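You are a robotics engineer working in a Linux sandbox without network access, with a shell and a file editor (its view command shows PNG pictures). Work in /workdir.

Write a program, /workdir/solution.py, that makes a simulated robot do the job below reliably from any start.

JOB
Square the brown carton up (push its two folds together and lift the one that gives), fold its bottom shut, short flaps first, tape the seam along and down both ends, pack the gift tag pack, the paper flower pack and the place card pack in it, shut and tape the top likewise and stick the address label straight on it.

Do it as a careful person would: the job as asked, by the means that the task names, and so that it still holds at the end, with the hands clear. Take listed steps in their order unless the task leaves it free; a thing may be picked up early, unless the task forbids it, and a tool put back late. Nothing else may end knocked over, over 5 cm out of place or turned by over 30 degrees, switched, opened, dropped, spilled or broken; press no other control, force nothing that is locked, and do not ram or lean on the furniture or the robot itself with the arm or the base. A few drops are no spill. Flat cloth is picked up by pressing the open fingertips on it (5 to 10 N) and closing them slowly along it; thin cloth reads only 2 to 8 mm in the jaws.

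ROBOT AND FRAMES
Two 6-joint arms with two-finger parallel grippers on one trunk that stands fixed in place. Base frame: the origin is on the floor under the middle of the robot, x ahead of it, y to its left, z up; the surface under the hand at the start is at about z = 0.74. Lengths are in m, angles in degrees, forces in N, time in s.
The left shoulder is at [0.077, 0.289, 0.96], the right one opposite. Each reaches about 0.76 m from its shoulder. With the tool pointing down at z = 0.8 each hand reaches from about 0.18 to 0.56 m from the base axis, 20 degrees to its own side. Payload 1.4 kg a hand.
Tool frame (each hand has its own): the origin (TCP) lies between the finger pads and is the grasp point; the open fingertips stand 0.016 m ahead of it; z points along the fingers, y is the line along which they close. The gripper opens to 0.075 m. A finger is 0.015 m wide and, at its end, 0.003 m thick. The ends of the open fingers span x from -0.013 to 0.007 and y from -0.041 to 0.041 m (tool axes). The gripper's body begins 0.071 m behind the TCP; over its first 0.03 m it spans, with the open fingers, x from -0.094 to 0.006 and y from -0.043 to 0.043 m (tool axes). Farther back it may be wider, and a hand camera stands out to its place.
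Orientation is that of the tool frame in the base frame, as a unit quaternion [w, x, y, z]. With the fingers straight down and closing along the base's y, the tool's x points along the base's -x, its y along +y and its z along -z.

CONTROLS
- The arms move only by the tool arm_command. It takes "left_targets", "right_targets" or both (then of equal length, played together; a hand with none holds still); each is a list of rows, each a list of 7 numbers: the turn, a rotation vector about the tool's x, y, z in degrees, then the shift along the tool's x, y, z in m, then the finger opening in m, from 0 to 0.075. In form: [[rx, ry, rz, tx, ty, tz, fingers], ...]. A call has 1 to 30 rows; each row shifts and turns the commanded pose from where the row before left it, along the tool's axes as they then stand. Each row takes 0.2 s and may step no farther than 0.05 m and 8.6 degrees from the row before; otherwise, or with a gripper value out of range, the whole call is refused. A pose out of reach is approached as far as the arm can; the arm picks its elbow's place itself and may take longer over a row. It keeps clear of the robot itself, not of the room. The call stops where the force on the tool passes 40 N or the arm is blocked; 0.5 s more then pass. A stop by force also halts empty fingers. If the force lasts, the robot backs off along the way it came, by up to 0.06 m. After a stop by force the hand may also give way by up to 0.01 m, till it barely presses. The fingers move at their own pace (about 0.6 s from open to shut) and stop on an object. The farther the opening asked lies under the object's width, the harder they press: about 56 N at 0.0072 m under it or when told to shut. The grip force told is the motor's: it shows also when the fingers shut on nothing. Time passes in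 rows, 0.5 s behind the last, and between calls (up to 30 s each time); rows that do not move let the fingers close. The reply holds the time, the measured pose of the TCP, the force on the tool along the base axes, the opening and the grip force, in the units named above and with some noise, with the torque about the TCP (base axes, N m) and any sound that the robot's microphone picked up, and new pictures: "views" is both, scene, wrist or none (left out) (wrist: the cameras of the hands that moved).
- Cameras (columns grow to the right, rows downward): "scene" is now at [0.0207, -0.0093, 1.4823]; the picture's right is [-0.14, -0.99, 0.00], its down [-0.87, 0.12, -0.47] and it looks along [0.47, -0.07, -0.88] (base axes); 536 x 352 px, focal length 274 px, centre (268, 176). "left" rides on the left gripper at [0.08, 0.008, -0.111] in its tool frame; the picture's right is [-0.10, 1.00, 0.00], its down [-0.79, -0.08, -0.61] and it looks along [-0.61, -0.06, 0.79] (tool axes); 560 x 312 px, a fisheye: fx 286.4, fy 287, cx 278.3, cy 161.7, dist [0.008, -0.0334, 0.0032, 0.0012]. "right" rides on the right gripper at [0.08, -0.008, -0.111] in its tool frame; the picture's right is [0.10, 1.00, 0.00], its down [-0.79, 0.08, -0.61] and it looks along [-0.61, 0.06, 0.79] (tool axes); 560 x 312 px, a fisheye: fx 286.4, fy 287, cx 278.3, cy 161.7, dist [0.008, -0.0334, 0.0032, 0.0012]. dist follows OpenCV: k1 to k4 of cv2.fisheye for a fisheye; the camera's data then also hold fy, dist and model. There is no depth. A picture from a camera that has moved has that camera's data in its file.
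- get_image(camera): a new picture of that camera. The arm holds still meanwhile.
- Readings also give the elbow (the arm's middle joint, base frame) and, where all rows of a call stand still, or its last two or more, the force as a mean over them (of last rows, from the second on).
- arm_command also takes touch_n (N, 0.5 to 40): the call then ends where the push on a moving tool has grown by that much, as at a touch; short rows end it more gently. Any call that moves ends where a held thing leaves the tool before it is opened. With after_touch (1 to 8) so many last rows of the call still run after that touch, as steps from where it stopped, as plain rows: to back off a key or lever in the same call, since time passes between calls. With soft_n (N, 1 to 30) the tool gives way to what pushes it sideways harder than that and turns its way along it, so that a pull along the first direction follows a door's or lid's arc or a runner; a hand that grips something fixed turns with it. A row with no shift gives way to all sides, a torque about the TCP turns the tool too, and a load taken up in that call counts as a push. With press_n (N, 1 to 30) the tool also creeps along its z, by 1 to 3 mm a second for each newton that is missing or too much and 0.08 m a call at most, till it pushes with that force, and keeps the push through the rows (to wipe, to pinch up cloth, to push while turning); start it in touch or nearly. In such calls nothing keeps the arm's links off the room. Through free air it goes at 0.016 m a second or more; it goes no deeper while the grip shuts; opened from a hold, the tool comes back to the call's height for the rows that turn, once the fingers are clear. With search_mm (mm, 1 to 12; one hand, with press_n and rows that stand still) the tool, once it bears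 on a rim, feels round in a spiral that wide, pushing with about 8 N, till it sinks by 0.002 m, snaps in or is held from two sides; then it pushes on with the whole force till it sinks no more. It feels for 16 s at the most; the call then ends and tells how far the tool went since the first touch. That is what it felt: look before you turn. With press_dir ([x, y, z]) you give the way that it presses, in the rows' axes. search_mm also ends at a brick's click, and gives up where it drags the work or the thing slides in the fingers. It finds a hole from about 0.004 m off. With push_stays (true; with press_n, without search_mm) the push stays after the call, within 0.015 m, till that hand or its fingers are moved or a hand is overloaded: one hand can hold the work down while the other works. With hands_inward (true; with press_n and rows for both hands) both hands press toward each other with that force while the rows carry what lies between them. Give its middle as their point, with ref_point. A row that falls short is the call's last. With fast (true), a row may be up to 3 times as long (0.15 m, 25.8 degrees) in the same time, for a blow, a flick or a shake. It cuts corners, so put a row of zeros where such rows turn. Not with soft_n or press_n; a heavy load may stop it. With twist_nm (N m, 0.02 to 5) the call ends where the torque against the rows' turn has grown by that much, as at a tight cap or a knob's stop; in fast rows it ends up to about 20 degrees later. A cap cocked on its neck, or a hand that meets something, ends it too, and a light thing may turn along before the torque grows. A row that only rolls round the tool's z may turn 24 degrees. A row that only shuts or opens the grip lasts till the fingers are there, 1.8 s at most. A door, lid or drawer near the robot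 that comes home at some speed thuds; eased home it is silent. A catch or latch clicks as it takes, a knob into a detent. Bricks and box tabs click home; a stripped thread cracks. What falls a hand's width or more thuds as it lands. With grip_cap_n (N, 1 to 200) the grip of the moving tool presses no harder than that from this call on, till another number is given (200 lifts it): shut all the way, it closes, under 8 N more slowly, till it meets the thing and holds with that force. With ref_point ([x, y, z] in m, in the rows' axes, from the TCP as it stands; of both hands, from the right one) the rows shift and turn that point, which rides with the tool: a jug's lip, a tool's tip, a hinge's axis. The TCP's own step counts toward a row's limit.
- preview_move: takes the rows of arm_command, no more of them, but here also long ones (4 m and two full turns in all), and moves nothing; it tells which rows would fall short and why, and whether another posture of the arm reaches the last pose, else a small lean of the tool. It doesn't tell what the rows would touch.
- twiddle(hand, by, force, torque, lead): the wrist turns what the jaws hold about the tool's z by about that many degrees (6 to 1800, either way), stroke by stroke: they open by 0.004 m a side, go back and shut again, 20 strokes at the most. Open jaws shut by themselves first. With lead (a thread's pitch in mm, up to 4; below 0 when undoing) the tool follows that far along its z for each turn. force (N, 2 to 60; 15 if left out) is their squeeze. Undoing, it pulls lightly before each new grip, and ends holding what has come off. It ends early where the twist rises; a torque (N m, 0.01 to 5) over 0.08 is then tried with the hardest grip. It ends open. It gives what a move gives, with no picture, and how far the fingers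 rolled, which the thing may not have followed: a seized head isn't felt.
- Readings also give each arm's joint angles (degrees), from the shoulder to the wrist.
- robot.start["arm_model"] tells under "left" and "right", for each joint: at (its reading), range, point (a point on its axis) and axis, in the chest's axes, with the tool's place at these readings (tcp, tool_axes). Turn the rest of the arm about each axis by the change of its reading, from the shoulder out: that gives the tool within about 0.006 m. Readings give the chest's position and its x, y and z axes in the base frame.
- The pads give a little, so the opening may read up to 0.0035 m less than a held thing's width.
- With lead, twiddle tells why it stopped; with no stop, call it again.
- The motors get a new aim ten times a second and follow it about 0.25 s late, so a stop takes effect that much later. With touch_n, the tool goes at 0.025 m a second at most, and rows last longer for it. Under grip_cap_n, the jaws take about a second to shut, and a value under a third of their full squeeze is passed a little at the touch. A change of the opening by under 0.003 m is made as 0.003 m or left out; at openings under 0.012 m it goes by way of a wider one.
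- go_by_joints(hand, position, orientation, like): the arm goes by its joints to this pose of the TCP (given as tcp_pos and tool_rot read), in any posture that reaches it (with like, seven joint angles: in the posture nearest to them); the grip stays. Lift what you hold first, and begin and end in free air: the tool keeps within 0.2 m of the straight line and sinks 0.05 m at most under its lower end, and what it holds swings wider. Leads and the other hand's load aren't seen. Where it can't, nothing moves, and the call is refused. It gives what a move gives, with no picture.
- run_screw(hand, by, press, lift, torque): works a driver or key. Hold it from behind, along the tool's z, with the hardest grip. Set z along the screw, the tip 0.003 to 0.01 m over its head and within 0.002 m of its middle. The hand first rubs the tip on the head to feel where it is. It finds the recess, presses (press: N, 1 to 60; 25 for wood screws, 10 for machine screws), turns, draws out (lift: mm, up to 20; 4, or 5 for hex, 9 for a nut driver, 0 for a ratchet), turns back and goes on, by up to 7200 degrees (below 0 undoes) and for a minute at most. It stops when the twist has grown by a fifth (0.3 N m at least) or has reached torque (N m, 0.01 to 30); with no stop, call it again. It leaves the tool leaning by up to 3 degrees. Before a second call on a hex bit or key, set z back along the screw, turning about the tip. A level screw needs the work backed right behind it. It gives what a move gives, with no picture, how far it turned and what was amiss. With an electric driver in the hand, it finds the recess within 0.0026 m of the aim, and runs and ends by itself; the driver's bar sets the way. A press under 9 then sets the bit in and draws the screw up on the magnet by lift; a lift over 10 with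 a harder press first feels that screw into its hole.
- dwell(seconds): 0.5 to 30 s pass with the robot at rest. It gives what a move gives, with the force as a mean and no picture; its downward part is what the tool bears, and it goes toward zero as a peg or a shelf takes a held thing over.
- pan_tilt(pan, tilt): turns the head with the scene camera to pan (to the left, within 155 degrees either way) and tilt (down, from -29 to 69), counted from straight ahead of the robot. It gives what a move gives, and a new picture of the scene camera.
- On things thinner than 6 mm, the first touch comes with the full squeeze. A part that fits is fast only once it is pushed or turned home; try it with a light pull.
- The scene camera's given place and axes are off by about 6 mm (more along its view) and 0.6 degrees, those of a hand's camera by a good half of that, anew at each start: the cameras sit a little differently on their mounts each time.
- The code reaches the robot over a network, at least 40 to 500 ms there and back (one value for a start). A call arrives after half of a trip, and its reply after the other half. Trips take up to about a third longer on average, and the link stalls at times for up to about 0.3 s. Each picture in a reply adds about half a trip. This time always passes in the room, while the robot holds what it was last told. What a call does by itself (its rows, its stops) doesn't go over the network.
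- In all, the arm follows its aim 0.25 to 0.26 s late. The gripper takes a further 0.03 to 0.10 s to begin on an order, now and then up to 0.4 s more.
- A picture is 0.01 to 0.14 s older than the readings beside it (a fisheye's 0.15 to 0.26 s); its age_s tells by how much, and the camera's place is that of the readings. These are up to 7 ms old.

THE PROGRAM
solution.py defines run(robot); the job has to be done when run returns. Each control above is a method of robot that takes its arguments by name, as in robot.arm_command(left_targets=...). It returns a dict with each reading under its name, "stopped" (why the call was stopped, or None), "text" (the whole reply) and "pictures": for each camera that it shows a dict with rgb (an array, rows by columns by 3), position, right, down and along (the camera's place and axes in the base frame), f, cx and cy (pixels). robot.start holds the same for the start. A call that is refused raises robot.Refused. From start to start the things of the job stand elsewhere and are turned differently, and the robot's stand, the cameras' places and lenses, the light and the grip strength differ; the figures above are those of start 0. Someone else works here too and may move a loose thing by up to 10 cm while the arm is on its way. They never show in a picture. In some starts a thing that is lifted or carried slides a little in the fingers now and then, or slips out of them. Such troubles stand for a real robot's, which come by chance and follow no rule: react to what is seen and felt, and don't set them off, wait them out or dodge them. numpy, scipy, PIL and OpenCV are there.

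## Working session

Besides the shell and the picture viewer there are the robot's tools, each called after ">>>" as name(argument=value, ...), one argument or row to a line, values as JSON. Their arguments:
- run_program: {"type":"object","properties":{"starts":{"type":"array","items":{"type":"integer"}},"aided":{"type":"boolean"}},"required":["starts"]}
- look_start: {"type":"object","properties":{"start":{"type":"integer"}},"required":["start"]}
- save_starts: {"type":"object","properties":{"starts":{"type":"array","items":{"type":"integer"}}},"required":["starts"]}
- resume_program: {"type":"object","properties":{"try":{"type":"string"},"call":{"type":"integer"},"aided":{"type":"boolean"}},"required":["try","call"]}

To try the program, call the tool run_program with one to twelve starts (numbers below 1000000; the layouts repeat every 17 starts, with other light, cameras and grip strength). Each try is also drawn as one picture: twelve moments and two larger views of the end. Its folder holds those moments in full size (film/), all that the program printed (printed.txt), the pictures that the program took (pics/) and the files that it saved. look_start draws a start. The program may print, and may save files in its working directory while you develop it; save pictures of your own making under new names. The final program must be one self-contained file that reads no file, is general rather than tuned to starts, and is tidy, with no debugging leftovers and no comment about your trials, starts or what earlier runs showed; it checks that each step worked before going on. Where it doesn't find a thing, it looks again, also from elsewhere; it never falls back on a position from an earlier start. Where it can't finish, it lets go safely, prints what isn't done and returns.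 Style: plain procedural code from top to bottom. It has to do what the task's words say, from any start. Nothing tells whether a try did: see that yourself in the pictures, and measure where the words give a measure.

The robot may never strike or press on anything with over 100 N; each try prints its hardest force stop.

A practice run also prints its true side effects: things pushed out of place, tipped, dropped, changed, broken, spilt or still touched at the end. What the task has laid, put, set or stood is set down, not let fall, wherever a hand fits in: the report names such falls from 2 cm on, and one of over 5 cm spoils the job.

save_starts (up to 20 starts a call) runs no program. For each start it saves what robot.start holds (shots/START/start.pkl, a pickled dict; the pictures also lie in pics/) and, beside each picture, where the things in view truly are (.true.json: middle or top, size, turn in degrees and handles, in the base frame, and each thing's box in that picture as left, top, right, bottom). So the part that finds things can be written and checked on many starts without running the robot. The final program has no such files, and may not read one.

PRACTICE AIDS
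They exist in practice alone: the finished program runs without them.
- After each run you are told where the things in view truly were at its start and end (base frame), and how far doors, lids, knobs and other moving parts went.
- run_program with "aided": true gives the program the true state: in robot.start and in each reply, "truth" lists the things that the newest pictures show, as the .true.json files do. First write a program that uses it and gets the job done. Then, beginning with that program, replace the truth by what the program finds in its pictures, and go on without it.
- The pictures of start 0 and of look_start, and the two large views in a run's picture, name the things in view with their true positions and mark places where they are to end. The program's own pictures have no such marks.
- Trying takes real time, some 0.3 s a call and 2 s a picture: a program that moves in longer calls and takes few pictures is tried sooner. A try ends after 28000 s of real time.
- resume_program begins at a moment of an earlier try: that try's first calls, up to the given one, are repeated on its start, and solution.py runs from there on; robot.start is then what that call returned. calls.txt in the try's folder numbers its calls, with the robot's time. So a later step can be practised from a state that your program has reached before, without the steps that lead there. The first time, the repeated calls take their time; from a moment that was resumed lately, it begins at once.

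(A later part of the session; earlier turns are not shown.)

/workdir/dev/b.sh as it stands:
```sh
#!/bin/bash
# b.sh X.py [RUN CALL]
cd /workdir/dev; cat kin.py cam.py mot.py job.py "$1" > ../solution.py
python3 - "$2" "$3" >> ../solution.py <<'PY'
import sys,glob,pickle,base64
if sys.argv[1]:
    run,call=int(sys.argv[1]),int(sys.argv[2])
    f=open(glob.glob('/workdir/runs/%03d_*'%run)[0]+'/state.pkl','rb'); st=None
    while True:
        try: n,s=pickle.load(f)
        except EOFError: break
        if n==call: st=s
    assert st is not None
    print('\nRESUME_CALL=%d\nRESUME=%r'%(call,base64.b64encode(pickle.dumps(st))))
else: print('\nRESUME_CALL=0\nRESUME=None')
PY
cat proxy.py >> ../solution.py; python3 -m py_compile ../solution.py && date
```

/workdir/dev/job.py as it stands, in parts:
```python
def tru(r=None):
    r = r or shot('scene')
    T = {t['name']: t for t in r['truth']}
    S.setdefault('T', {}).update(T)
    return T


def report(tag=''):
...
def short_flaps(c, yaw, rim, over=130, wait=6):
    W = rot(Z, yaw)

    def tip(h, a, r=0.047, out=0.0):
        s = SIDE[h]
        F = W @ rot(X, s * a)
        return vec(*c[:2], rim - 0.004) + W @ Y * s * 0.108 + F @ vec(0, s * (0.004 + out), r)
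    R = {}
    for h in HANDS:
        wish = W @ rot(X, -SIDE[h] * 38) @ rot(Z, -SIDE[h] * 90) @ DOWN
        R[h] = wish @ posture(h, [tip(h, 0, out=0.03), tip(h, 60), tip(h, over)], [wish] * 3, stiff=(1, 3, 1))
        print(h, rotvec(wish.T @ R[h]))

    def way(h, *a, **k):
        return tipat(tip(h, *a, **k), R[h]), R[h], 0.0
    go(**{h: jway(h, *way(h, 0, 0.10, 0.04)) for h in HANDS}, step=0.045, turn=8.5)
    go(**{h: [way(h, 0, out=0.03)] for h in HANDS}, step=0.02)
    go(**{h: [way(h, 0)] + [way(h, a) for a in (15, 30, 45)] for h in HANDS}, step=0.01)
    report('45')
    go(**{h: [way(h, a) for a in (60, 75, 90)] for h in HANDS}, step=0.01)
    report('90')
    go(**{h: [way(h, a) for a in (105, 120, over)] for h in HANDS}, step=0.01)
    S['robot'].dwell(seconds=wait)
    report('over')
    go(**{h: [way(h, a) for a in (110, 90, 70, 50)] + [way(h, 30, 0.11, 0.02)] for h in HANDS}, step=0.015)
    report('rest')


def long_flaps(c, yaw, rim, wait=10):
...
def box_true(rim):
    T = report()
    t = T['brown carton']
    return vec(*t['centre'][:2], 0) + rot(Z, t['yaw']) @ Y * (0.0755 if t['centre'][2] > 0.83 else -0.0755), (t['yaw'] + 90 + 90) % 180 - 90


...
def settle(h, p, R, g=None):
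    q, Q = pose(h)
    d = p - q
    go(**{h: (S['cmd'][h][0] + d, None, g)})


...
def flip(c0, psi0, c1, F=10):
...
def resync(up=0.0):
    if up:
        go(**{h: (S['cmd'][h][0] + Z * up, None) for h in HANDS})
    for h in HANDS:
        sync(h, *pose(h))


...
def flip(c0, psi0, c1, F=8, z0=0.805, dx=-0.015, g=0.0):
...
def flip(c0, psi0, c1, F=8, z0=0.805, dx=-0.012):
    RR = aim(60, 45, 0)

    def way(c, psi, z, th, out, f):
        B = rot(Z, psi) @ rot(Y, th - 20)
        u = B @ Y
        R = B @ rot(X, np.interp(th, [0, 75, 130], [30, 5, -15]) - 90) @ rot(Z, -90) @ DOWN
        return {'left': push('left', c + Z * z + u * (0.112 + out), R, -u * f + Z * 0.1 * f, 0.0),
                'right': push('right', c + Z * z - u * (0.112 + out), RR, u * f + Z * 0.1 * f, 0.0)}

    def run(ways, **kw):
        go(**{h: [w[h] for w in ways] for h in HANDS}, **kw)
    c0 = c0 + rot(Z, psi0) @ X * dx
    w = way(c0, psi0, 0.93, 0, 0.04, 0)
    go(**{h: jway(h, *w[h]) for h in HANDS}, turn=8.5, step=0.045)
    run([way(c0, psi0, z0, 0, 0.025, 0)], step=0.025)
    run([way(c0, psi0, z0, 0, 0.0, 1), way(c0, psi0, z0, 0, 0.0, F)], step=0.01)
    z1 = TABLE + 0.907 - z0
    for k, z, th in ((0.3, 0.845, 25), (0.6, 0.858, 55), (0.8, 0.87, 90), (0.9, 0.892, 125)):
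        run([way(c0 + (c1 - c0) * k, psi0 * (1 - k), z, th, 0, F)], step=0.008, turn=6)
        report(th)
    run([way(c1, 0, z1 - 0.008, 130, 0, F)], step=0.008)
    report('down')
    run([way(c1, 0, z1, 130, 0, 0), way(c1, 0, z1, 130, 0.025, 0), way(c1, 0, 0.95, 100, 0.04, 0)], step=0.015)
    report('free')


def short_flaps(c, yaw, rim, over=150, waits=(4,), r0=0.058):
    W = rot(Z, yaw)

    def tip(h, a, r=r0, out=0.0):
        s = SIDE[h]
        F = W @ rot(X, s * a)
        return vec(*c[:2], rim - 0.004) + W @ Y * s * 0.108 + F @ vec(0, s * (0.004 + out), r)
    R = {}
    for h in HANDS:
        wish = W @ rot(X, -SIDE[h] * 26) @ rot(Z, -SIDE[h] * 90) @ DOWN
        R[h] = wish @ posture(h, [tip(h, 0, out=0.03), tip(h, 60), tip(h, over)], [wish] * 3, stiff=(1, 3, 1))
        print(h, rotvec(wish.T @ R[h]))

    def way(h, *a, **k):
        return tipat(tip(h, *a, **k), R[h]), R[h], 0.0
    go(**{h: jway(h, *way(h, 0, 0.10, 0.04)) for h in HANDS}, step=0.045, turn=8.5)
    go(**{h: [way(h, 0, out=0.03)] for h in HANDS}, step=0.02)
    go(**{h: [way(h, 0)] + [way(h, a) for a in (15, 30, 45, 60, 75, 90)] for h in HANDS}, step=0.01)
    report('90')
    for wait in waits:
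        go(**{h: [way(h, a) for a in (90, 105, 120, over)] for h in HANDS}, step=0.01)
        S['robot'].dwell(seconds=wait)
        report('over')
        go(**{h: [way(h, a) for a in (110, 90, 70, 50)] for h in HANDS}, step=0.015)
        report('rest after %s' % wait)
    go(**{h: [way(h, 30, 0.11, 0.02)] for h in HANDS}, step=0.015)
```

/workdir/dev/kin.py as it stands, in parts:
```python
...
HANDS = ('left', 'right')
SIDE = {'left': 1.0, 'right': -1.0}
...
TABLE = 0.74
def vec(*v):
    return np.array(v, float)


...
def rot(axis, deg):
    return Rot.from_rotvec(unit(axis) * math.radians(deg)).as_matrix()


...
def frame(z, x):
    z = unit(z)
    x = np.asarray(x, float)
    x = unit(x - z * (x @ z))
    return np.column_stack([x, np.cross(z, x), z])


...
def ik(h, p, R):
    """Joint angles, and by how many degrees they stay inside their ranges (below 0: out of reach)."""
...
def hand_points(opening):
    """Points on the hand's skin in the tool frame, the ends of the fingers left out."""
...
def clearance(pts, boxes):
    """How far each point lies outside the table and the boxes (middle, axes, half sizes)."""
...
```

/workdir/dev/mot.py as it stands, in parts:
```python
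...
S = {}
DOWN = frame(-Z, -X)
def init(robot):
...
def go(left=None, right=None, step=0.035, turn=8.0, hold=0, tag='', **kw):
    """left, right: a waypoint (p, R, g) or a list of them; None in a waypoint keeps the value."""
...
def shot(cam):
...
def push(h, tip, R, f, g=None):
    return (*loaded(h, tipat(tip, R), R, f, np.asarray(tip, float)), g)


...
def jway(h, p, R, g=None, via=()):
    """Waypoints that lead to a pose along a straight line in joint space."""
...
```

```bash
cd /workdir; cat dev/q1.py dev/proxy.py dev/v.py; cat runs/058_start0/printed.txt | cut -c1-220 | tail -50
```

```text
def run(robot):
    init(robot); S['quiet'] = 2
    rim = 0.907
    resync(0.07)
    c, psi = box_true(rim)
    print(c, psi)
    flip(c, psi, vec(0.44, -0.17, 0))
    c, psi = box_true(rim)
    print(c, psi, S['n'])
    short_flaps(c, psi, 0.838, over=128, waits=(5, 10, 15, 30))


import pickle as _pk, base64 as _b64


class Proxy:
    """Dev only: counts calls and keeps the program's state before each of them."""

    def __init__(self, robot):
        self.r = robot
        self.start = robot.start
        self.n = RESUME_CALL

    def keep(self):
        st = {k: v for k, v in S.items() if k not in ('robot', 'last', 'pic')}
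        with open('state.pkl', 'ab') as f:
            _pk.dump((self.n, st), f)

    def __getattr__(self, name):
        f = getattr(self.r, name)
        if name == 'Refused':
            return f

        def call(**kw):
            self.keep()
            r = f(**kw)
            self.n += 1
            return r
        return call


_init, _run = init, run


def init(robot):
    _init(robot)
    if RESUME:
        S.update(_pk.loads(_b64.b64decode(RESUME)))
    S['n'] = RESUME_CALL


def run(robot):
    p = Proxy(robot)
    try:
        _run(p)
    finally:
        p.keep()
#!/usr/bin/env python3
"""v.py run cols scale sel... ; run = number or 'last'; sel = index into the sorted pictures (after the start's), a:b range, f<k> film; optional @x0,y0,x1,y1"""
import sys, os, glob
from PIL import Image, ImageDraw
run, cols, sc = sys.argv[1], int(sys.argv[2]), float(sys.argv[3])
d = sorted(glob.glob('/workdir/runs/*'))[-1] if run=='last' else glob.glob('/workdir/runs/%03d_*'%int(run))[0]
allp=[f for f in sorted(glob.glob(d+'/pics/*.png')) if not os.path.basename(f).startswith('000_')]
film=sorted(glob.glob(d+'/film/*.png'))
ims=[]
if os.path.exists('/workdir/pics/a.png'): os.remove('/workdir/pics/a.png')
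for s in sys.argv[4:]:
    crop=None
    if '@' in s:
        s,c=s.split('@'); crop=[int(v) for v in c.split(',')]
    src=allp
    if s[0]=='f': src=film; s=s[1:]
    elif s[0] in 'slr':
        src=[f for f in allp if {'s':'scene','l':'left','r':'right'}[s[0]] in os.path.basename(f)]; s=s[1:]
    elif s[0]=='u':
        src=sorted(f for f in glob.glob(d+'/*.png')+glob.glob(d+'/*.jpg') if not f.endswith('film.png')); s=s[1:]
    fs = src[slice(*[int(v) if v else None for v in s.split(':')])] if ':' in s else [src[int(s)]]
    for f in fs:
        im=Image.open(f).convert('RGB')
        if crop: im=im.crop(crop)
        im=im.resize((int(im.width*sc),int(im.height*sc)),Image.LANCZOS)
        n=os.path.basename(f)[:-4]
        dr=ImageDraw.Draw(im); dr.rectangle([0,0,6*len(n)+4,12],fill=(0,0,0)); dr.text((2,0),n,fill=(255,255,0))
        ims.append(im)
w=max(i.width for i in ims); h=max(i.height for i in ims)
rows=(len(ims)+cols-1)//cols
M=Image.new('RGB',(w*min(cols,len(ims)),h*rows))
for k,im in enumerate(ims): M.paste(im,((k%cols)*w,(k//cols)*h))
M.save('/workdir/pics/a.png'); print(d,len(allp),M.size)
     wall [87.4] [0.491, -0.173, 0.861] 94.0 90 in [0.414, -0.179, 0.901] bB 90 fB 90 lB 92 rB 90 bT 3 lT -0 rT -0 []
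[ 0.4157 -0.1783  0.    ] 4.0
    25 wall [87.4] [0.524, -0.176, 0.848] 91.0 61 in [0.476, -0.178, 0.92] bB 90 lB 92 rB 90 bT 3 fT 1 lT 2 rT 2 []
    55 wall [87.4] [0.463, -0.174, 0.755] 87.0 14 in None bB 90 fB 90 lB 92 rB 90 bT 3 fT 1 lT 2 rT 2 []
    90 wall [87.4] [0.451, -0.173, 0.761] 86.0 24 in None bB 90 fB 90 lB 92 rB 90 bT 3 fT 1 lT 2 rT 2 []
    125 wall [87.4] [0.387, -0.17, 0.794] 85.0 63 in [0.473, -0.178, 0.794] bB 90 lB 92 rB 90 bT 3 fT 1 lT 2 rT 2 []
    down wall [87.4] [0.36, -0.164, 0.787] 85.0 90 in None bB 90 fB 90 lB 92 rB 90 bT 3 fT 1 lT 2 rT 2 []
    free wall [87.4] [0.36, -0.164, 0.787] 85.0 90 in None bB 90 lB 91 rB 90 bT 3 fT 1 lT 2 rT 1 []
     wall [87.4] [0.36, -0.164, 0.787] 85.0 90 in None bB 90 lB 91 rB 90 bT 3 fT 1 lT 2 rT 1 []
[ 0.4352 -0.1706  0.    ] -5.0 188
left [-2.4098 -0.3062  0.8084]
right [ 0.1749  0.0993 -0.0302]
     stopped in row 11 (right hand): the force on the tool passed its limit at 50 N (the readings are from after the stop); the commanded pose is now the measured one
    90 wall [87.4] [0.37, -0.181, 0.787] 100.0 90 in None bB 90 fB 90 lB 90 rB 90 bT 3 fT 1 lT 2 rT 2 []
     stopped in row 6 (right hand): the force on the tool passed its limit at 47 N (the readings are from after the stop); the commanded pose is now the measured one
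    over wall [87.4] [0.37, -0.181, 0.787] 100.0 90 in None bB 90 fB 90 lB 90 rB 90 bT 3 fT 1 lT 2 rT 2 []
     stopped in row 4 (right hand): the force on the tool passed its limit at 51 N (the readings are from after the stop); the commanded pose is now the measured one
    rest after 5 wall [87.4] [0.37, -0.181, 0.787] 100.0 90 in None bB 90 fB 90 lB 90 rB 90 bT 3 fT 1 lT 2 rT 2 []
     stopped in row 6 (right hand): the force on the tool passed its limit at 47 N (the readings are from after the stop); the commanded pose is now the measured one
    over wall [87.5] [0.37, -0.181, 0.787] 100.0 90 in None bB 90 fB 90 lB 90 rB 90 bT 3 fT 1 lT 2 rT 2 []
     stopped in row 4 (right hand): the force on the tool passed its limit at 52 N (the readings are from after the stop); the commanded pose is now the measured one
    rest after 10 wall [87.5] [0.369, -0.181, 0.787] 100.0 90 in None bB 90 fB 90 lB 90 rB 90 bT 3 fT 1 lT 2 rT 2 []
     stopped in row 8 (right hand): the force on the tool passed its limit at 45 N (the readings are from after the stop); the commanded pose is now the measured one
    over wall [87.5] [0.369, -0.181, 0.787] 100.0 90 in None bB 90 fB 90 lB 90 rB 90 bT 3 fT 1 lT 2 rT 2 []
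     stopped in row 5 (right hand): the force on the tool passed its limit at 55 N (the readings are from after the stop); the commanded pose is now the measured one
    rest after 15 wall [87.5] [0.369, -0.181, 0.787] 100.0 90 in None bB 90 fB 90 lB 90 rB 90 bT 3 fT 1 lT 1 rT 2 []
     stopped in row 9 (right hand): the force on the tool passed its limit at 43 N (the readings are from after the stop); the commanded pose is now the measured one
    over wall [87.6] [0.37, -0.18, 0.787] 99.0 90 in None bB 90 fB 90 lB 90 rB 90 bT 3 fT 1 lT 1 rT 2 []
     stopped in row 6 (right hand): the force on the tool passed its limit at 49 N (the readings are from after the stop); the commanded pose is now the measured one
    rest after 30 wall [87.6] [0.37, -0.18, 0.787] 99.0 90 in None bB 90 fB 90 lB 90 rB 90 bT 3 fT 1 lT 1 rT 2 []
   !! reach left -22.6 [ 43.  64.  14.  84.  71. -49.]
     left hand out of reach, approached as far as the arm can: row 6 (row 6: the arm can't take that pose from this posture; short by 0.009 m and 1.0 degrees)
```

```bash
cd /workdir
cat > dev/q3.py <<'E'


def spread(c, yaw, rim, wait=2):
    W = rot(Z, yaw)
    R = {'left': W @ rot(X, -45) @ rot(Y, -35) @ rot(Z, -90) @ DOWN, 'right': W @ rot(X, 46) @ rot(Y, -4) @ DOWN}

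    def way(h, a, fu=0, fv=0, up=0.0):
        s, an = SIDE[h], math.radians(a)
        u = 0.076 * math.sin(an) - 0.025
        v = 0.076 * math.cos(an) - 0.012
        return push(h, vec(*c[:2], rim + v + up) + W @ vec(-s * (0.076 + u), s * 0.02, 0), R[h], W @ vec(-s * fu, 0, -fv), 0.0)

    def run(ways, **kw):
        go(**{h: [way(h, *w) for w in ways] for h in HANDS}, **kw)
    go(**{h: [(S['cmd'][h][0] * (1, 1, 0) + Z * (rim + 0.12), None)] + jway(h, *way(h, 0, up=0.04)) for h in HANDS}, step=0.03)
    run([(0, 0, 0, 0.005), (0, 1, 1), (10, 2.5, 5)], step=0.008)
    report('10')
    run([(20, 3, 6), (28, 3, 6)], step=0.008)
    S['robot'].dwell(seconds=wait)
    report('28')
    run([(10,), (0,), (0, 0, 0, 0.05)], step=0.015)
    report('rest')


def run(robot):
    init(robot); S['quiet'] = 0
    rim = 0.833
    resync(0.02)
    c, psi = box_true(rim)
    print(c, psi, S['n'])
    spread(c, psi, rim)
    c, psi = box_true(rim)
    S['quiet'] = 2
    short_flaps(c, psi, rim, over=128, waits=(5, 10, 15, 30))
E
dev/b.sh q3.py 58 188; sed -n 180,195p runs/058_start0/calls.txt | cut -c1-150
```

```text
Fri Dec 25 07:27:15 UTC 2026
180 376.9 s arm_command
181 376.9 s get_image
182 379.0 s arm_command
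183 379.1 s get_image
184 381.3 s arm_command
185 381.4 s get_image
186 384.5 s arm_command
187 384.6 s get_image
188 384.7 s get_image
189 390.2 s arm_command
190 391.4 s arm_command
191 394.4 s arm_command
192 394.5 s get_image
193 396.3 s arm_command
194 401.9 s dwell
195 402.0 s get_image
```

```bash
cd /workdir; python3 - <<'E'
s=open('dev/q3.py').read()
i=s.index('def run(robot)')
s=s[:i]+'''def run(robot):
    init(robot); S['quiet'] = 2
    resync(0.07)
    c, psi = box_true(0.907)
    flip(c, psi, vec(0.44, -0.17, 0))
    rim = 0.833
    c, psi = box_true(rim)
    print(c, psi, S['n'])
    S['quiet'] = 0
    spread(c, psi, rim)
    c, psi = box_true(rim)
    S['quiet'] = 2
    short_flaps(c, psi, rim, over=128, waits=(5, 10, 15, 30))
'''
open('dev/q3.py','w').write(s)
E
dev/b.sh q3.py 44 168
```

```text
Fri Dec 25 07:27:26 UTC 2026
```

>>> resume_program(
  try="runs/044_start0",
  call=168,
  aided=true,
)

```text
start 0: the program ran to its end; ended at 492 s after 54 calls; force stops 0; side effects: none; picture: runs/059_start0/film.png
truly, at the start (base frame, m): brown carton middle [0.417, -0.15, 0.742], turned -90.0 degrees; gift tag pack middle [0.37, 0.026, 0.752], turned 28.0 degrees; brown carton inside top [0.377, -0.15, 0.818], turned -90.0 degrees; paper flower pack middle [0.328, 0.137, 0.757], turned -158.0 degrees; place card pack middle [0.443, 0.137, 0.755], turned -147.0 degrees; address label middle [0.544, 0.1, 0.815], turned -90.0 degrees; brown carton front bottom flap middle [0.333, -0.15, 0.742], turned to 0.0 degrees (shut 90.0, open 0.0); brown carton left bottom flap middle [0.337, -0.115, 0.748], turned to 0.0 degrees (shut 90.0, open 0.0); brown carton back bottom flap middle [0.333, -0.3, 0.751], turned to 0.0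 degrees (shut 90.0, open 0.0); brown carton left wall middle [0.417, -0.115, 0.748], turned to 2.0 degrees (shut 90.0, open 0.0); brown carton back wall middle [0.417, -0.3, 0.751], turned to 178.0 degrees (shut 90.0, open 0.0); brown carton front top flap middle [0.501, -0.15, 0.742], turned to 0.0 degrees (shut 90.0, open 0.0); brown carton left top flap middle [0.497, -0.115, 0.748], turned to 0.0 degrees (shut 90.0, open 0.0); brown carton back top flap middle [0.501, -0.3, 0.751], turned to 0.0 degrees (shut 90.0, open 0.0); label feeder middle [0.577, 0.1, 0.777], turned -90.0 degrees; blue tape gun middle [0.457, -0.515, 0.769], turned 0.0 degrees
truly, at the end (base frame, m): brown carton middle [0.36, -0.165, 0.787], turned 86.0 degrees; gift tag pack middle [0.37, 0.026, 0.752], turned 28.0 degrees; paper flower pack middle [0.328, 0.137, 0.757], turned -158.0 degrees; place card pack middle [0.443, 0.137, 0.755], turned -147.0 degrees; address label middle [0.541, 0.108, 0.815], turned -95.0 degrees; brown carton right top flap middle [0.444, -0.094, 0.837], turned to 78.9 degrees (shut 90.0, open 0.0); brown carton left top flap middle [0.429, -0.242, 0.837], turned to 78.7 degrees (shut 90.0, open 0.0); brown carton right wall middle [0.445, -0.057, 0.787], turned to 87.4 degrees (shut 90.0, open 0.0); brown carton front top flap middle [0.353, -0.165, 0.871], turned to -9.9 degrees (shut 90.0, open 0.0); brown carton back top flap middle [0.521, -0.171, 0.871], turned to -12.6 degrees (shut 90.0, open 0.0); brown carton left wall middle [0.428, -0.28, 0.787], turned to 87.4 degrees (shut 90.0, open 0.0); brown carton right bottom flap middle [0.444, -0.095, 0.746], turned to 89.7 degrees (shut 90.0, open 0.0); brown carton back wall middle [0.513, -0.171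, 0.788], turned to 92.6 degrees (shut 90.0, open 0.0); brown carton left bottom flap middle [0.429, -0.241, 0.746], turned to 89.9 degrees (shut 90.0, open 0.0); brown carton back bottom flap middle [0.475, -0.168, 0.742], turned to 89.9 degrees (shut 90.0, open 0.0); brown carton front bottom flap middle [0.398, -0.168, 0.742], turned to 89.9 degrees (shut 90.0, open 0.0)
truly, parts that move: brown carton front bottom flap turns from 90 (shut) to 0 (open) degrees: 0 at the start, 0 to 90.1 on the way, 89.9 at the end; brown carton left bottom flap turns from 90 (shut) to 0 (open) degrees: 0 at the start, 0 to 92.4 on the way, 89.9 at the end; brown carton back bottom flap turns from 90 (shut) to 0 (open) degrees: 0 at the start, 0 to 90 on the way, 89.9 at the end; brown carton left wall turns from 90 (shut) to 0 (open) degrees: 2 at the start, 2 to 87.4 on the way, 87.4 at the end; brown carton back wall turns from 90 (shut) to 0 (open) degrees: 178 at the start, 92.6 to 178 on the way, 92.6 at the end; brown carton front top flap turns from 90 (shut) to 0 (open) degrees: 0 at the start, -23.7 to 1.7 on the way, -9.9 at the end; brown carton left top flap turns from 90 (shut) to 0 (open) degrees: 0 at the start, 0 to 130.3 on the way, 78.7 at the end; brown carton back top flap turns from 90 (shut) to 0 (open) degrees: 0 at the start, -28.3 to 3.4 on the way, -12.6 at the end
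43.1
#189 t390  r [ 0.481 -0.209  0.947] e [-1. -2. -1.] [-0. -0.  0.] F [-1.2, -0.3, -0.4] g 0.0 42.6
#190 t393  l [ 0.366 -0.14   0.912] e [ 18. -17.  31.] [-6. -6.  1.] F [2.6, 0.0, 8.3] g 0.0 43.1
#190 t393  r [ 0.498 -0.209  0.91 ] e [-7.  8. 13.] [ 4.  1. -0.] F [-5.3, -2.0, 9.1] g 0.0 42.6
#191 pic scene
    10 wall [87.4] [0.36, -0.165, 0.787] 85.0 90 in None bB 90 fB 90 lB 90 rB 90 bT -7 fT -8 lT 2 rT 1 []
#192 t395  l [ 0.345 -0.138  0.906] e [ 22. -20.  36.] [-7. -7.  1.] F [1.3, 0.8, 14.3] g 0.0 43.3
#192 t395  r [ 0.525 -0.212  0.902] e [-4.  9. 16.] [5. 1. 0.] F [-4.4, -0.6, 9.5] g 0.0 42.8
#193 pic scene
    28 wall [87.4] [0.36, -0.165, 0.787] 85.0 90 in None bB 90 fB 90 lB 90 rB 90 bT -28 fT -24 lT 2 rT 1 []
#194 t400  l [ 0.378 -0.137  0.956] e [1. 0. 0.] [-0.  0.  0.] F [-0.7, -0.4, -2.0] g 0.0 43.6
#194 t400  r [ 0.482 -0.21   0.957] e [ 0. -2. -1.] [ 1.  0. -0.] F [-0.2, 0.1, -0.3] g 0.0 42.7
#195 pic scene
    rest wall [87.4] [0.36, -0.165, 0.787] 85.0 90 in None bB 90 fB 90 lB 90 rB 90 bT -13 fT -10 lT 2 rT 1 []
#196 pic scene
     wall [87.4] [0.36, -0.165, 0.787] 85.0 90 in None bB 90 fB 90 lB 90 rB 90 bT -13 fT -10 lT 2 rT 1 []
left [-2.2474 -0.1534  0.3971]
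right [ 0.1749  0.0993 -0.0302]
    90 wall [87.4] [0.36, -0.166, 0.787] 85.0 90 in None bB 90 fB 90 lB 90 rB 90 bT -13 fT -10 lT 93 rT 88 []
    over wall [87.4] [0.36, -0.166, 0.787] 85.0 90 in None bB 90 fB 90 lB 90 rB 90 bT -13 fT -10 lT 128 rT 129 []
    rest after 5 wall [87.4] [0.359, -0.166, 0.787] 85.0 90 in None bB 90 fB 90 lB 90 rB 90 bT -13 fT -10 lT 75 rT 76 []
    over wall [87.4] [0.36, -0.166, 0.787] 85.0 90 in None bB 90 fB 90 lB 90 rB 90 bT -13 fT -10 lT 130 rT 130 []
    rest after 10 wall [87.4] [0.36, -0.167, 0.787] 86.0 90 in None bB 90 fB 90 lB 90 rB 90 bT -13 fT -10 lT 78 rT 89 []
    over wall [87.4] [0.36, -0.166, 0.787] 86.0 90 in None bB 90 fB 90 lB 90 rB 90 bT -13 fT -10 lT 129 rT 131 []
    rest after 15 wall [87.4] [0.36, -0.166, 0.787] 86.0 90 in None bB 90 fB 90 lB 90 rB 90 bT -13 fT -10 lT 78 rT 92 []
    over wall [87.4] [0.36, -0.166, 0.788] 86.0 90 in None bB 90 fB 90 lB 90 rB 90 bT -13 fT -10 lT 130 rT 130 []
    rest after 30 wall [87.4] [0.36, -0.165, 0.787] 86.0 90 in None bB 90 fB 90 lB 90 rB 90 bT -13 fT -10 lT 79 rT 79 []
   !! reach left -22.2 [ 43.  64.  14.  83.  71. -48.]
     left hand out of reach, approached as far as the arm can: row 3 (row 3: the arm can't take that pose from this posture; short by 0.007 m and 0.0 degrees)
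```

```bash
cd /workdir
cat dev/lay.py; cat > /tmp/pk.py <<'E'
import sys; sys.path.insert(0,'/workdir/dev')
from kin import *
DOWN = frame(-Z, -X)
def boxes(sl=11, ss=1):
    B=[]
    for s in (1,-1):
        B.append((vec(s*0.077,0,0.787),np.eye(3),vec(0.002,0.112,0.047)))
        B.append((vec(0,s*0.112,0.787),np.eye(3),vec(0.077,0.002,0.043)))
        A=rot(Y,s*sl); B.append((vec(s*0.077,0,0.833)+A@Z*0.038,A,vec(0.002,0.11,0.038)))
        A=rot(X,-s*ss); B.append((vec(0,s*0.112,0.829)+A@Z*0.038,A,vec(0.075,0.002,0.038)))
    return B
def dense(g):
    P=hand_points(g)
    return P
def clr(p,R,g,B):
    sk=dense(g)@R.T+p
    return min(clearance(sk+Z*dz,B).min() for dz in np.arange(0,0.13,0.005))
for ss in (0,12,25):
  B=boxes(11,ss)
  for name,x,zt in (('gift',0.034,0.748+0.024),('flower',-0.034,0.748+0.034)):
    res=[]
    for pitch in (0,5,10,15,20,25,30):
      for roll in (0,8,15,22):
        for y in np.arange(-0.04,0.021,0.005):
            R=rot(Y,-np.sign(x)*roll)@rot(X,-pitch)@rot(Z,90)@DOWN
            res.append((round(clr(vec(x,y,zt+0.006),R,0.064,B),4),pitch,roll,round(y,3)))
    res.sort(reverse=True); print(ss,name,res[:3],[r for r in res if r[1]==0][:1],[r for r in res if r[1]==10][:1],[r for r in res if r[2]==15][:1])
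  res=[]
  for pitch in (-20,-15,-10,-5,0,5,10,15):
    for x in np.arange(-0.05,0.021,0.005):
        R=rot(Y,pitch)@DOWN
        res.append((round(clr(vec(x,0,0.812+0.002),R,0.064,B),4),pitch,round(x,3)))
  res.sort(reverse=True); print('top',res[:5])
E
python3 /tmp/pk.py
```

```text
exec(open('/workdir/dev/geo.py').read())
def things(s):
    T={}
    for f in glob.glob('/workdir/shots/%d/pics/*.true.json'%s):
        for t in json.load(open(f))['things']: T[t['name']]=t
    for d in glob.glob('/workdir/runs/021_start%d'%s):
        for t in readlog(d)[-1][4]['truth']: T[t['name']]=t
    if 'brown carton' not in T:
        t=T['brown carton inside']; T['brown carton']=dict(centre=list(np.array(t['top'])+rot(Z,t['yaw'])@vec(0,0.04,-0.076)),yaw=t['yaw'])
    return T
def scene(s,withgun=True):
    P={}
    for n,t in things(s).items():
        if 'pack' in n or 'feeder' in n or 'leaflet' in n: P.update(obox('o:'+n[:6],t['centre'],t['size'],t['yaw']))
        if 'gun' in n and withgun: G=rot(Z,t['yaw']); P.update(gun(np.array(t['centre'])+G@vec(0.141,-0.05,0),G))
    return P
if __name__=='__main__':
  ims=[]
  for s in range(17):
    T=things(s); im=np.full((190,300,3),255,np.uint8); k=250
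    def px(p): return (int((0.38-p[1])*k),int((0.9-p[0])*k))
    def poly(v,c): cv2.fillConvexPoly(im,cv2.convexHull(np.array([px(p) for p in v])),c)
    for y in np.arange(-0.8,0.4,0.1): cv2.line(im,px((0.2,y)),px((0.9,y)),(225,225,225) if abs(y)>0.01 else (150,150,150))
    for x in np.arange(0.2,0.9,0.1): cv2.line(im,px((x,-0.8)),px((x,0.4)),(225,225,225) if abs(x-0.4)>0.01 else (150,150,150))
    c=T['brown carton']; R=rot(Z,c['yaw']); poly(boxpts((-0.11,-0.121,0),(0.26,0.121,0))@R.T+c['centre'],(210,170,110))
    for n,v in scene(s).items(): poly(v,(90,120,230) if n[0]=='g' else (60,60,60) if 'label' in n else (200,200,200) if 'carton' in n else (220,80,120))
    cv2.putText(im,str(s),(2,14),0,0.5,(0,0,0)); ims.append(im)
  ims+= [np.zeros_like(im)]*3
  save(np.vstack([np.hstack(ims[i*5:i*5+5]) for i in range(4)]))
0 gift [(np.float64(0.006), 0, 22, np.float64(0.005)), (np.float64(0.006), 0, 22, np.float64(-0.015)), (np.float64(0.005), 0, 22, np.float64(0.01))] [(np.float64(0.006), 0, 22, np.float64(0.005))] [(np.float64(0.0037), 10, 22, np.float64(-0.005))] [(np.float64(0.0033), 0, 15, np.float64(0.01))]
0 flower [(np.float64(0.006), 0, 22, np.float64(0.005)), (np.float64(0.006), 0, 22, np.float64(-0.015)), (np.float64(0.005), 0, 22, np.float64(0.01))] [(np.float64(0.006), 0, 22, np.float64(0.005))] [(np.float64(0.0037), 10, 22, np.float64(-0.005))] [(np.float64(0.0033), 0, 15, np.float64(0.01))]
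top [(np.float64(0.0243), -5, np.float64(-0.04)), (np.float64(0.024), 0, np.float64(-0.045)), (np.float64(0.0221), -5, np.float64(-0.045)), (np.float64(0.021), -10, np.float64(-0.04)), (np.float64(0.0208), 10, np.float64(-0.05))]
12 gift [(np.float64(0.006), 0, 22, np.float64(0.005)), (np.float64(0.006), 0, 22, np.float64(-0.0)), (np.float64(0.006), 0, 22, np.float64(-0.005))] [(np.float64(0.006), 0, 22, np.float64(0.005))] [(np.float64(0.0037), 10, 22, np.float64(-0.005))] [(np.float64(0.0033), 0, 15, np.float64(0.01))]
12 flower [(np.float64(0.006), 0, 22, np.float64(0.005)), (np.float64(0.006), 0, 22, np.float64(-0.0)), (np.float64(0.006), 0, 22, np.float64(-0.005))] [(np.float64(0.006), 0, 22, np.float64(0.005))] [(np.float64(0.0037), 10, 22, np.float64(-0.005))] [(np.float64(0.0033), 0, 15, np.float64(0.01))]
top [(np.float64(0.0243), -5, np.float64(-0.04)), (np.float64(0.024), 0, np.float64(-0.045)), (np.float64(0.0221), -5, np.float64(-0.045)), (np.float64(0.021), -10, np.float64(-0.04)), (np.float64(0.0208), 10, np.float64(-0.05))]
25 gift [(np.float64(0.006), 0, 22, np.float64(0.005)), (np.float64(0.006), 0, 22, np.float64(-0.0)), (np.float64(0.006), 0, 22, np.float64(-0.005))] [(np.float64(0.006), 0, 22, np.float64(0.005))] [(np.float64(0.0037), 10, 22, np.float64(-0.005))] [(np.float64(0.0033), 0, 15, np.float64(0.01))]
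25 flower [(np.float64(0.006), 0, 22, np.float64(0.005)), (np.float64(0.006), 0, 22, np.float64(-0.0)), (np.float64(0.006), 0, 22, np.float64(-0.005))] [(np.float64(0.006), 0, 22, np.float64(0.005))] [(np.float64(0.0037), 10, 22, np.float64(-0.0))] [(np.float64(0.0033), 0, 15, np.float64(0.015))]
top [(np.float64(0.0243), -5, np.float64(-0.04)), (np.float64(0.024), 0, np.float64(-0.045)), (np.float64(0.0221), -5, np.float64(-0.045)), (np.float64(0.021), -10, np.float64(-0.04)), (np.float64(0.0208), 10, np.float64(-0.05))]
```

```bash
cd /workdir; python3 - <<'E'
s=open('/tmp/pk.py').read()
i=s.index('def boxes'); j=s.index('def dense')
s=s[:i]+'''def boxes(sl=11, ss=1):
    B=[]
    for s in (1,-1):
        B.append((vec(s*0.175,0,0.787),np.eye(3),vec(0.1,0.112,0.047)))
        B.append((vec(0,s*0.21,0.787),np.eye(3),vec(0.077,0.1,0.043)))
        A=rot(Y,s*sl); B.append((vec(s*0.077,0,0.833)+A@vec(s*0.098,0,0.038),A,vec(0.1,0.11,0.038)))
        A=rot(X,-s*ss); B.append((vec(0,s*0.112,0.829)+A@vec(0,s*0.098,0.038),A,vec(0.075,0.1,0.038)))
    return B
'''+s[j:]
s=s.replace("round(clr(vec(x,y,zt+0.006),R,0.064,B),4)","round(1000*float(clr(vec(x,y,zt+0.006),R,0.064,B)))").replace("round(y,3)","round(1000*float(y))").replace("round(clr(vec(x,0,0.812+0.002),R,0.064,B),4)","round(1000*float(clr(vec(x,0,0.812+0.002),R,0.064,B)))").replace("round(x,3)","round(1000*float(x))").replace("(0,8,15,22)","(8,15,22,30)")
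open('/tmp/pk.py','w').write(s)
E
python3 /tmp/pk.py; sed -n 1,40p dev/geo.py | cut -c1-200
```

```text
0 gift [(10, 0, 30, 5), (8, 5, 30, -5), (7, 10, 30, -10)] [(10, 0, 30, 5)] [(7, 10, 30, -10)] [(3, 0, 15, 10)]
0 flower [(10, 0, 30, 5), (8, 5, 30, -5), (7, 10, 30, -10)] [(10, 0, 30, 5)] [(7, 10, 30, -10)] [(3, 0, 15, 10)]
top [(21, 10, -50), (20, 10, -45), (19, 5, -45), (19, 5, -50), (18, 15, -50)]
12 gift [(10, 0, 30, 5), (10, 0, 30, 0), (8, 5, 30, -5)] [(10, 0, 30, 5)] [(7, 10, 30, -10)] [(3, 0, 15, 10)]
12 flower [(10, 0, 30, 5), (10, 0, 30, 0), (8, 5, 30, 0)] [(10, 0, 30, 5)] [(7, 10, 30, -10)] [(3, 0, 15, 10)]
top [(21, 10, -50), (20, 10, -45), (19, 5, -45), (19, 5, -50), (18, 15, -50)]
25 gift [(10, 0, 30, 5), (10, 0, 30, 0), (10, 0, 30, -5)] [(10, 0, 30, 5)] [(7, 10, 30, -10)] [(3, 0, 15, 10)]
25 flower [(10, 0, 30, 5), (10, 0, 30, 0), (10, 0, 30, -5)] [(10, 0, 30, 5)] [(7, 10, 30, -10)] [(3, 0, 15, 15)]
top [(21, 10, -50), (20, 10, -45), (19, 5, -45), (19, 5, -50), (18, 15, -50)]
exec(open('/workdir/dev/dv.py').read())
from scipy.spatial import ConvexHull, cKDTree
DOWN = frame(-Z, -X)
def boxpts(lo,hi): return np.array([[x,y,z] for x in (lo[0],hi[0]) for y in (lo[1],hi[1]) for z in (lo[2],hi[2])],float)
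def cyl(a,b,r,n=10):
    a=np.asarray(a,float); b=np.asarray(b,float); F=frame(b-a,[0.31,0.57,0.76]); t=np.arange(n)*2*np.pi/n
    c=r*(np.outer(np.cos(t),F[:,0])+np.outer(np.sin(t),F[:,1])); return np.vstack([a+c,b+c])
def hand_parts(h,g):
    P={}
    for s in (1,-1):
        f=[]
        for z,x0,t in ((0.016,-0.009,0.003),(-0.035,-0.058,0.014),(-0.065,-0.06,0.024)):
            for x in (x0,0.006):
                for y in (0,t): f.append((x,s*(g/2+y),z))
        P['f%+d'%s]=np.array(f)
        P['fb%+d'%s]=np.array([(x,s*(g/2+y),z) for x,z in ((-0.058,-0.035),(-0.095,-0.052),(-0.095,-0.07),(-0.058,-0.07)) for y in (0,0.022 if z<-0.05 else 0.014)])
    P['body']=boxpts((-0.095,-0.043,-0.095),(0.005,0.043,-0.068))
    P['motor']=cyl((-0.045,0,-0.09),(-0.045,0,-0.195),0.029)
    P['boom']=cyl((-0.02,0,-0.122),(0.08,0.008*SIDE[h],-0.122),0.005,4)
    P['cam']=boxpts((0.07,0.008*SIDE[h]-0.015,-0.138),(0.105,0.008*SIDE[h]+0.015,-0.104))
    return P
def arm(h,p,R,g=0.0):
    P={h[0]+':'+k:v@R.T+p for k,v in hand_parts(h,g).items()}
    q,m=ik(h,p,R); _,_,(sh,el,w4,w5)=fk(h,q,True)
    A=rot(Z,-SIDE[h]*q[0]); up=A@rot(Y,q[1]+q[2]+q[3])@-X; n=A@Y; fu=A@rot(Y,q[1]+q[2])@-X
    P[h[0]+':m5']=cyl(w5+up*0.03,w5+up*0.10,0.031); P[h[0]+':m4']=cyl(w4-n*0.04,w4+n*0.04,0.033)
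    P[h[0]+':l4']=cyl(w4,w5+up*0.05,0.022)
    P[h[0]+':fore']=cyl(el+fu*0.06,w4,0.032); P[h[0]+':upper']=cyl(sh,el,0.04); P[h[0]+':elb']=cyl(el-n*0.05+fu*0.02,el+n*0.05+fu*0.02,0.06)
    return P
def gun(o,G):
    """o: roller centre, G: gun axes"""
    P={'roller':cyl((0,0,-0.025),(0,0,0.025),0.0125),'roll':cyl((-0.108,0.0575,-0.025),(-0.108,0.0575,0.025),0.055,16),'handle':boxpts((-0.295,0.021,-0.016),(-0.175,0.045,0.016)),
       'blade':boxpts((-0.022,0.012,-0.025),(-0.011,0.023,0.025)),'plate':np.array([(x,y,z) for x,y in ((0,-0.005),(0,0.02),(-0.1,0.07),(-0.19,0.06),(-0.19,0.025)) for z in (-0.029,-0.026)])}
    return {'g:'+k:v@G.T+o for k,v in P.items()}
def carton(o,C,th=90,B=(0,0,0,0),T=(0,0,0,0)):
    """o centre of box; C columns: length (to the left wall), width (front->back wall), height (bottom->top). flap angles: front, left, back, right"""
    L,W,H,t,fl=0.22,0.15,0.091,0.003,0.074
    d=vec(-math.cos(math.radians(th)),math.sin(math.radians(th)),0)*W
    c=[vec(-L/2,-W/2,0),vec(L/2,-W/2,0)]; c+=[c[1]+d,c[0]+d]
    P={}
```

```bash
cd /workdir; python3 - <<'E'
s=open('dev/q3.py').read()
i=s.index('def run(robot)')
open('dev/job.py','a').write(s[:i].replace("    report('10')\n","").replace("    report('28')\n",""))
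E
cat > dev/q4.py <<'E'


def spread_short(c, yaw, rim, wait=2):
    W = rot(Z, yaw)
    R = {h: W @ rot(X, -SIDE[h] * 45) @ rot(Z, -SIDE[h] * 90) @ DOWN for h in HANDS}

    def way(h, a, fu=0, fv=0, up=0.0):
        s, an = SIDE[h], math.radians(a)
        u = 0.076 * math.sin(an) - 0.025
        v = 0.076 * math.cos(an) - 0.02
        return push(h, vec(*c[:2], rim + v + up) + W @ Y * s * (0.112 + u), R[h], W @ vec(0, s * fu, -fv), 0.0)

    def run(ways, **kw):
        go(**{h: [way(h, *w) for w in ways] for h in HANDS}, **kw)
    go(**{h: jway(h, *way(h, 0, up=0.05)) for h in HANDS}, step=0.04)
    run([(0, 0, 0, 0.005), (0, 1, 1), (10, 2, 3), (25, 2, 4), (45, 2, 4)], step=0.01)
    S['robot'].dwell(seconds=wait)
    report('45')
    run([(20,), (0,), (0, 0, 0, 0.05)], step=0.02)
    report('rest')


def grasp_for(h, p, yaw):
    best = None
    for k in (0, 180):
        for pitch in (0, -10, 10):
            R = rot(Z, yaw + k) @ rot(Y, pitch) @ DOWN
            m = min(ik(h, p + Z * dz, R)[1] for dz in (0, 0.07))
            sc = min(m, 12) - abs(pitch) * 0.3
            if best is None or sc > best[0]:
                best = (sc, m, R)
    return best[1:]


def pick(h, p, R, w):
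    go(**{h: [(S['cmd'][h][0] * (1, 1, 0) + Z * 0.97, None)] + jway(h, p + Z * 0.16, R, 0.075) + [(p + Z * 0.04, R)]}, step=0.045, turn=8.5)
    settle(h, p + Z * 0.04, R)
    go(**{h: (S['cmd'][h][0] - Z * 0.04, None)}, step=0.02)
    go(**{h: (None, None, w - 0.007)}, hold=2)
    go(**{h: (p + Z * 0.06, R)}, step=0.03)


def packs_now():
    T = tru()
    print('   ', [(n[:5], t['centre'], t['yaw'], t['tilt']) for n, t in T.items() if 'pack' in n])


def pack(name, c, psi, x, roll, turn, floor, stage):
    t = S['T'][name]
    L, w, hgt = t['size']
    top = TABLE + hgt
    p, yaw = vec(*t['centre'][:2], top - 0.002), t['yaw']
    m, R = grasp_for('right', p, yaw)
    print(name, m)
    if m < 5:
        m, R = grasp_for('left', p, yaw)
        print('ferry', m)
        pick('left', p, R, w)
        q = vec(*stage, p[2])
        Q = rot(Z, (0 - yaw + 90) % 180 - 90) @ R
        go(left=[(q + Z * 0.06, Q), (q + Z * 0.002, Q)], step=0.025)
        go(left=(None, None, 0.075), hold=2)
        go(left=[(q + Z * 0.07, Q), (vec(0.3, 0.25, 0.93), DOWN)])
        packs_now()
        t = S['T'][name]
        p, yaw = vec(*t['centre'][:2], top - 0.002), t['yaw']
        m, R = grasp_for('right', p, yaw)
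    pick('right', p, R, w)
    W = rot(Z, psi)
    Q0 = W @ rot(Z, turn) @ DOWN
    Q = W @ rot(Y, -np.sign(x) * roll) @ rot(Z, turn) @ DOWN
    q = vec(*c[:2], floor + 0.004 + 0.028 * math.sin(math.radians(roll)) + (hgt - 0.002) * math.cos(math.radians(roll))) + W @ vec(x, 0.003 if turn else 0, 0)
    mid = q - W @ X * x * (0.6 if turn else 0)
    go(right=[(vec(*p[:2], 0.965), R)] + [(vec(*mid[:2], 0.965), Q)], step=0.04)
    shot('right')
    go(right=[(mid + Z * 0.03, Q), (q, Q)], step=0.02)
    shot('right')
    packs_now()
    go(right=(None, None, w + 0.009), hold=2)
    go(right=[(q - Q[:, 2] * 0.035, Q), (vec(*mid[:2], 0.95), Q)], step=0.025)
    shot('right')
    packs_now()
    report()


def run(robot):
    init(robot); S['quiet'] = 2
    resync(0.07)
    c, psi = box_true(0.907)
    flip(c, psi, vec(0.44, -0.17, 0))
    rim = 0.833
    c, psi = box_true(rim)
    spread(c, psi, rim)
    spread_short(c, psi, rim)
    go(left=jway('left', vec(0.3, 0.25, 0.96), DOWN))
    c, psi = box_true(rim)
    print(c, psi, S['n'])
    S['quiet'] = 0
    pack('gift tag pack', c, psi, 0.028, 15, 90, 0.748, (0.36, 0.02))
    S['quiet'] = 2
    c, psi = box_true(rim)
    pack('paper flower pack', c, psi, -0.027, 15, 90, 0.748, (0.36, 0.02))
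    c, psi = box_true(rim)
    pack('place card pack', c, psi, -0.022, 0, 0, 0.782, (0.36, 0.02))
    c, psi = box_true(rim)
    short_flaps(c, psi, rim, over=150, waits=(6,))
    long_flaps(c, psi, rim, wait=3)
E
python3 - <<'E'
s=open('/workdir/dev/job.py').read()
s=s.replace("""    go(**{h: jway(h, *way(h, 0, 0.10, 0.04)) for h in HANDS}, step=0.045, turn=8.5)
    go(**{h: [way(h, 0, out=0.03)] for h in HANDS}, step=0.02)
    go(**{h: [way(h, 0)] + [way(h, a) for a in (15, 30, 45, 60, 75, 90)] for h in HANDS}, step=0.01)""","""    go(**{h: jway(h, *way(h, 0, 0.11, 0.06)) for h in HANDS}, step=0.045, turn=8.5)
    go(**{h: [way(h, 0, 0.045, 0.06)] for h in HANDS}, step=0.02)
    go(**{h: [way(h, 0, 0.05)] + [way(h, a) for a in (15, 30, 45, 60, 75, 90)] for h in HANDS}, step=0.01)""")
s=s.replace("    go(**{h: [way(h, 30, 0.11, 0.02)] for h in HANDS}, step=0.015)","    go(**{h: [way(h, 20, 0.10, 0.03)] for h in HANDS}, step=0.015)")
s=s.replace("""        run([way(c0 + (c1 - c0) * k, psi0 * (1 - k), z, th, 0, F)], step=0.008, turn=6)
        report(th)
    run([way(c1, 0, z1 - 0.008, 130, 0, F)], step=0.008)
    report('down')""","""        run([way(c0 + (c1 - c0) * k, psi0 * (1 - k), z, th, 0, F)], step=0.008, turn=6)
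    run([way(c1, 0, z1 - 0.008, 130, 0, F)], step=0.008)""")
open('/workdir/dev/job.py','w').write(s)
E
dev/b.sh q4.py 44 168
```

```text
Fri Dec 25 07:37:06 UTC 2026
```

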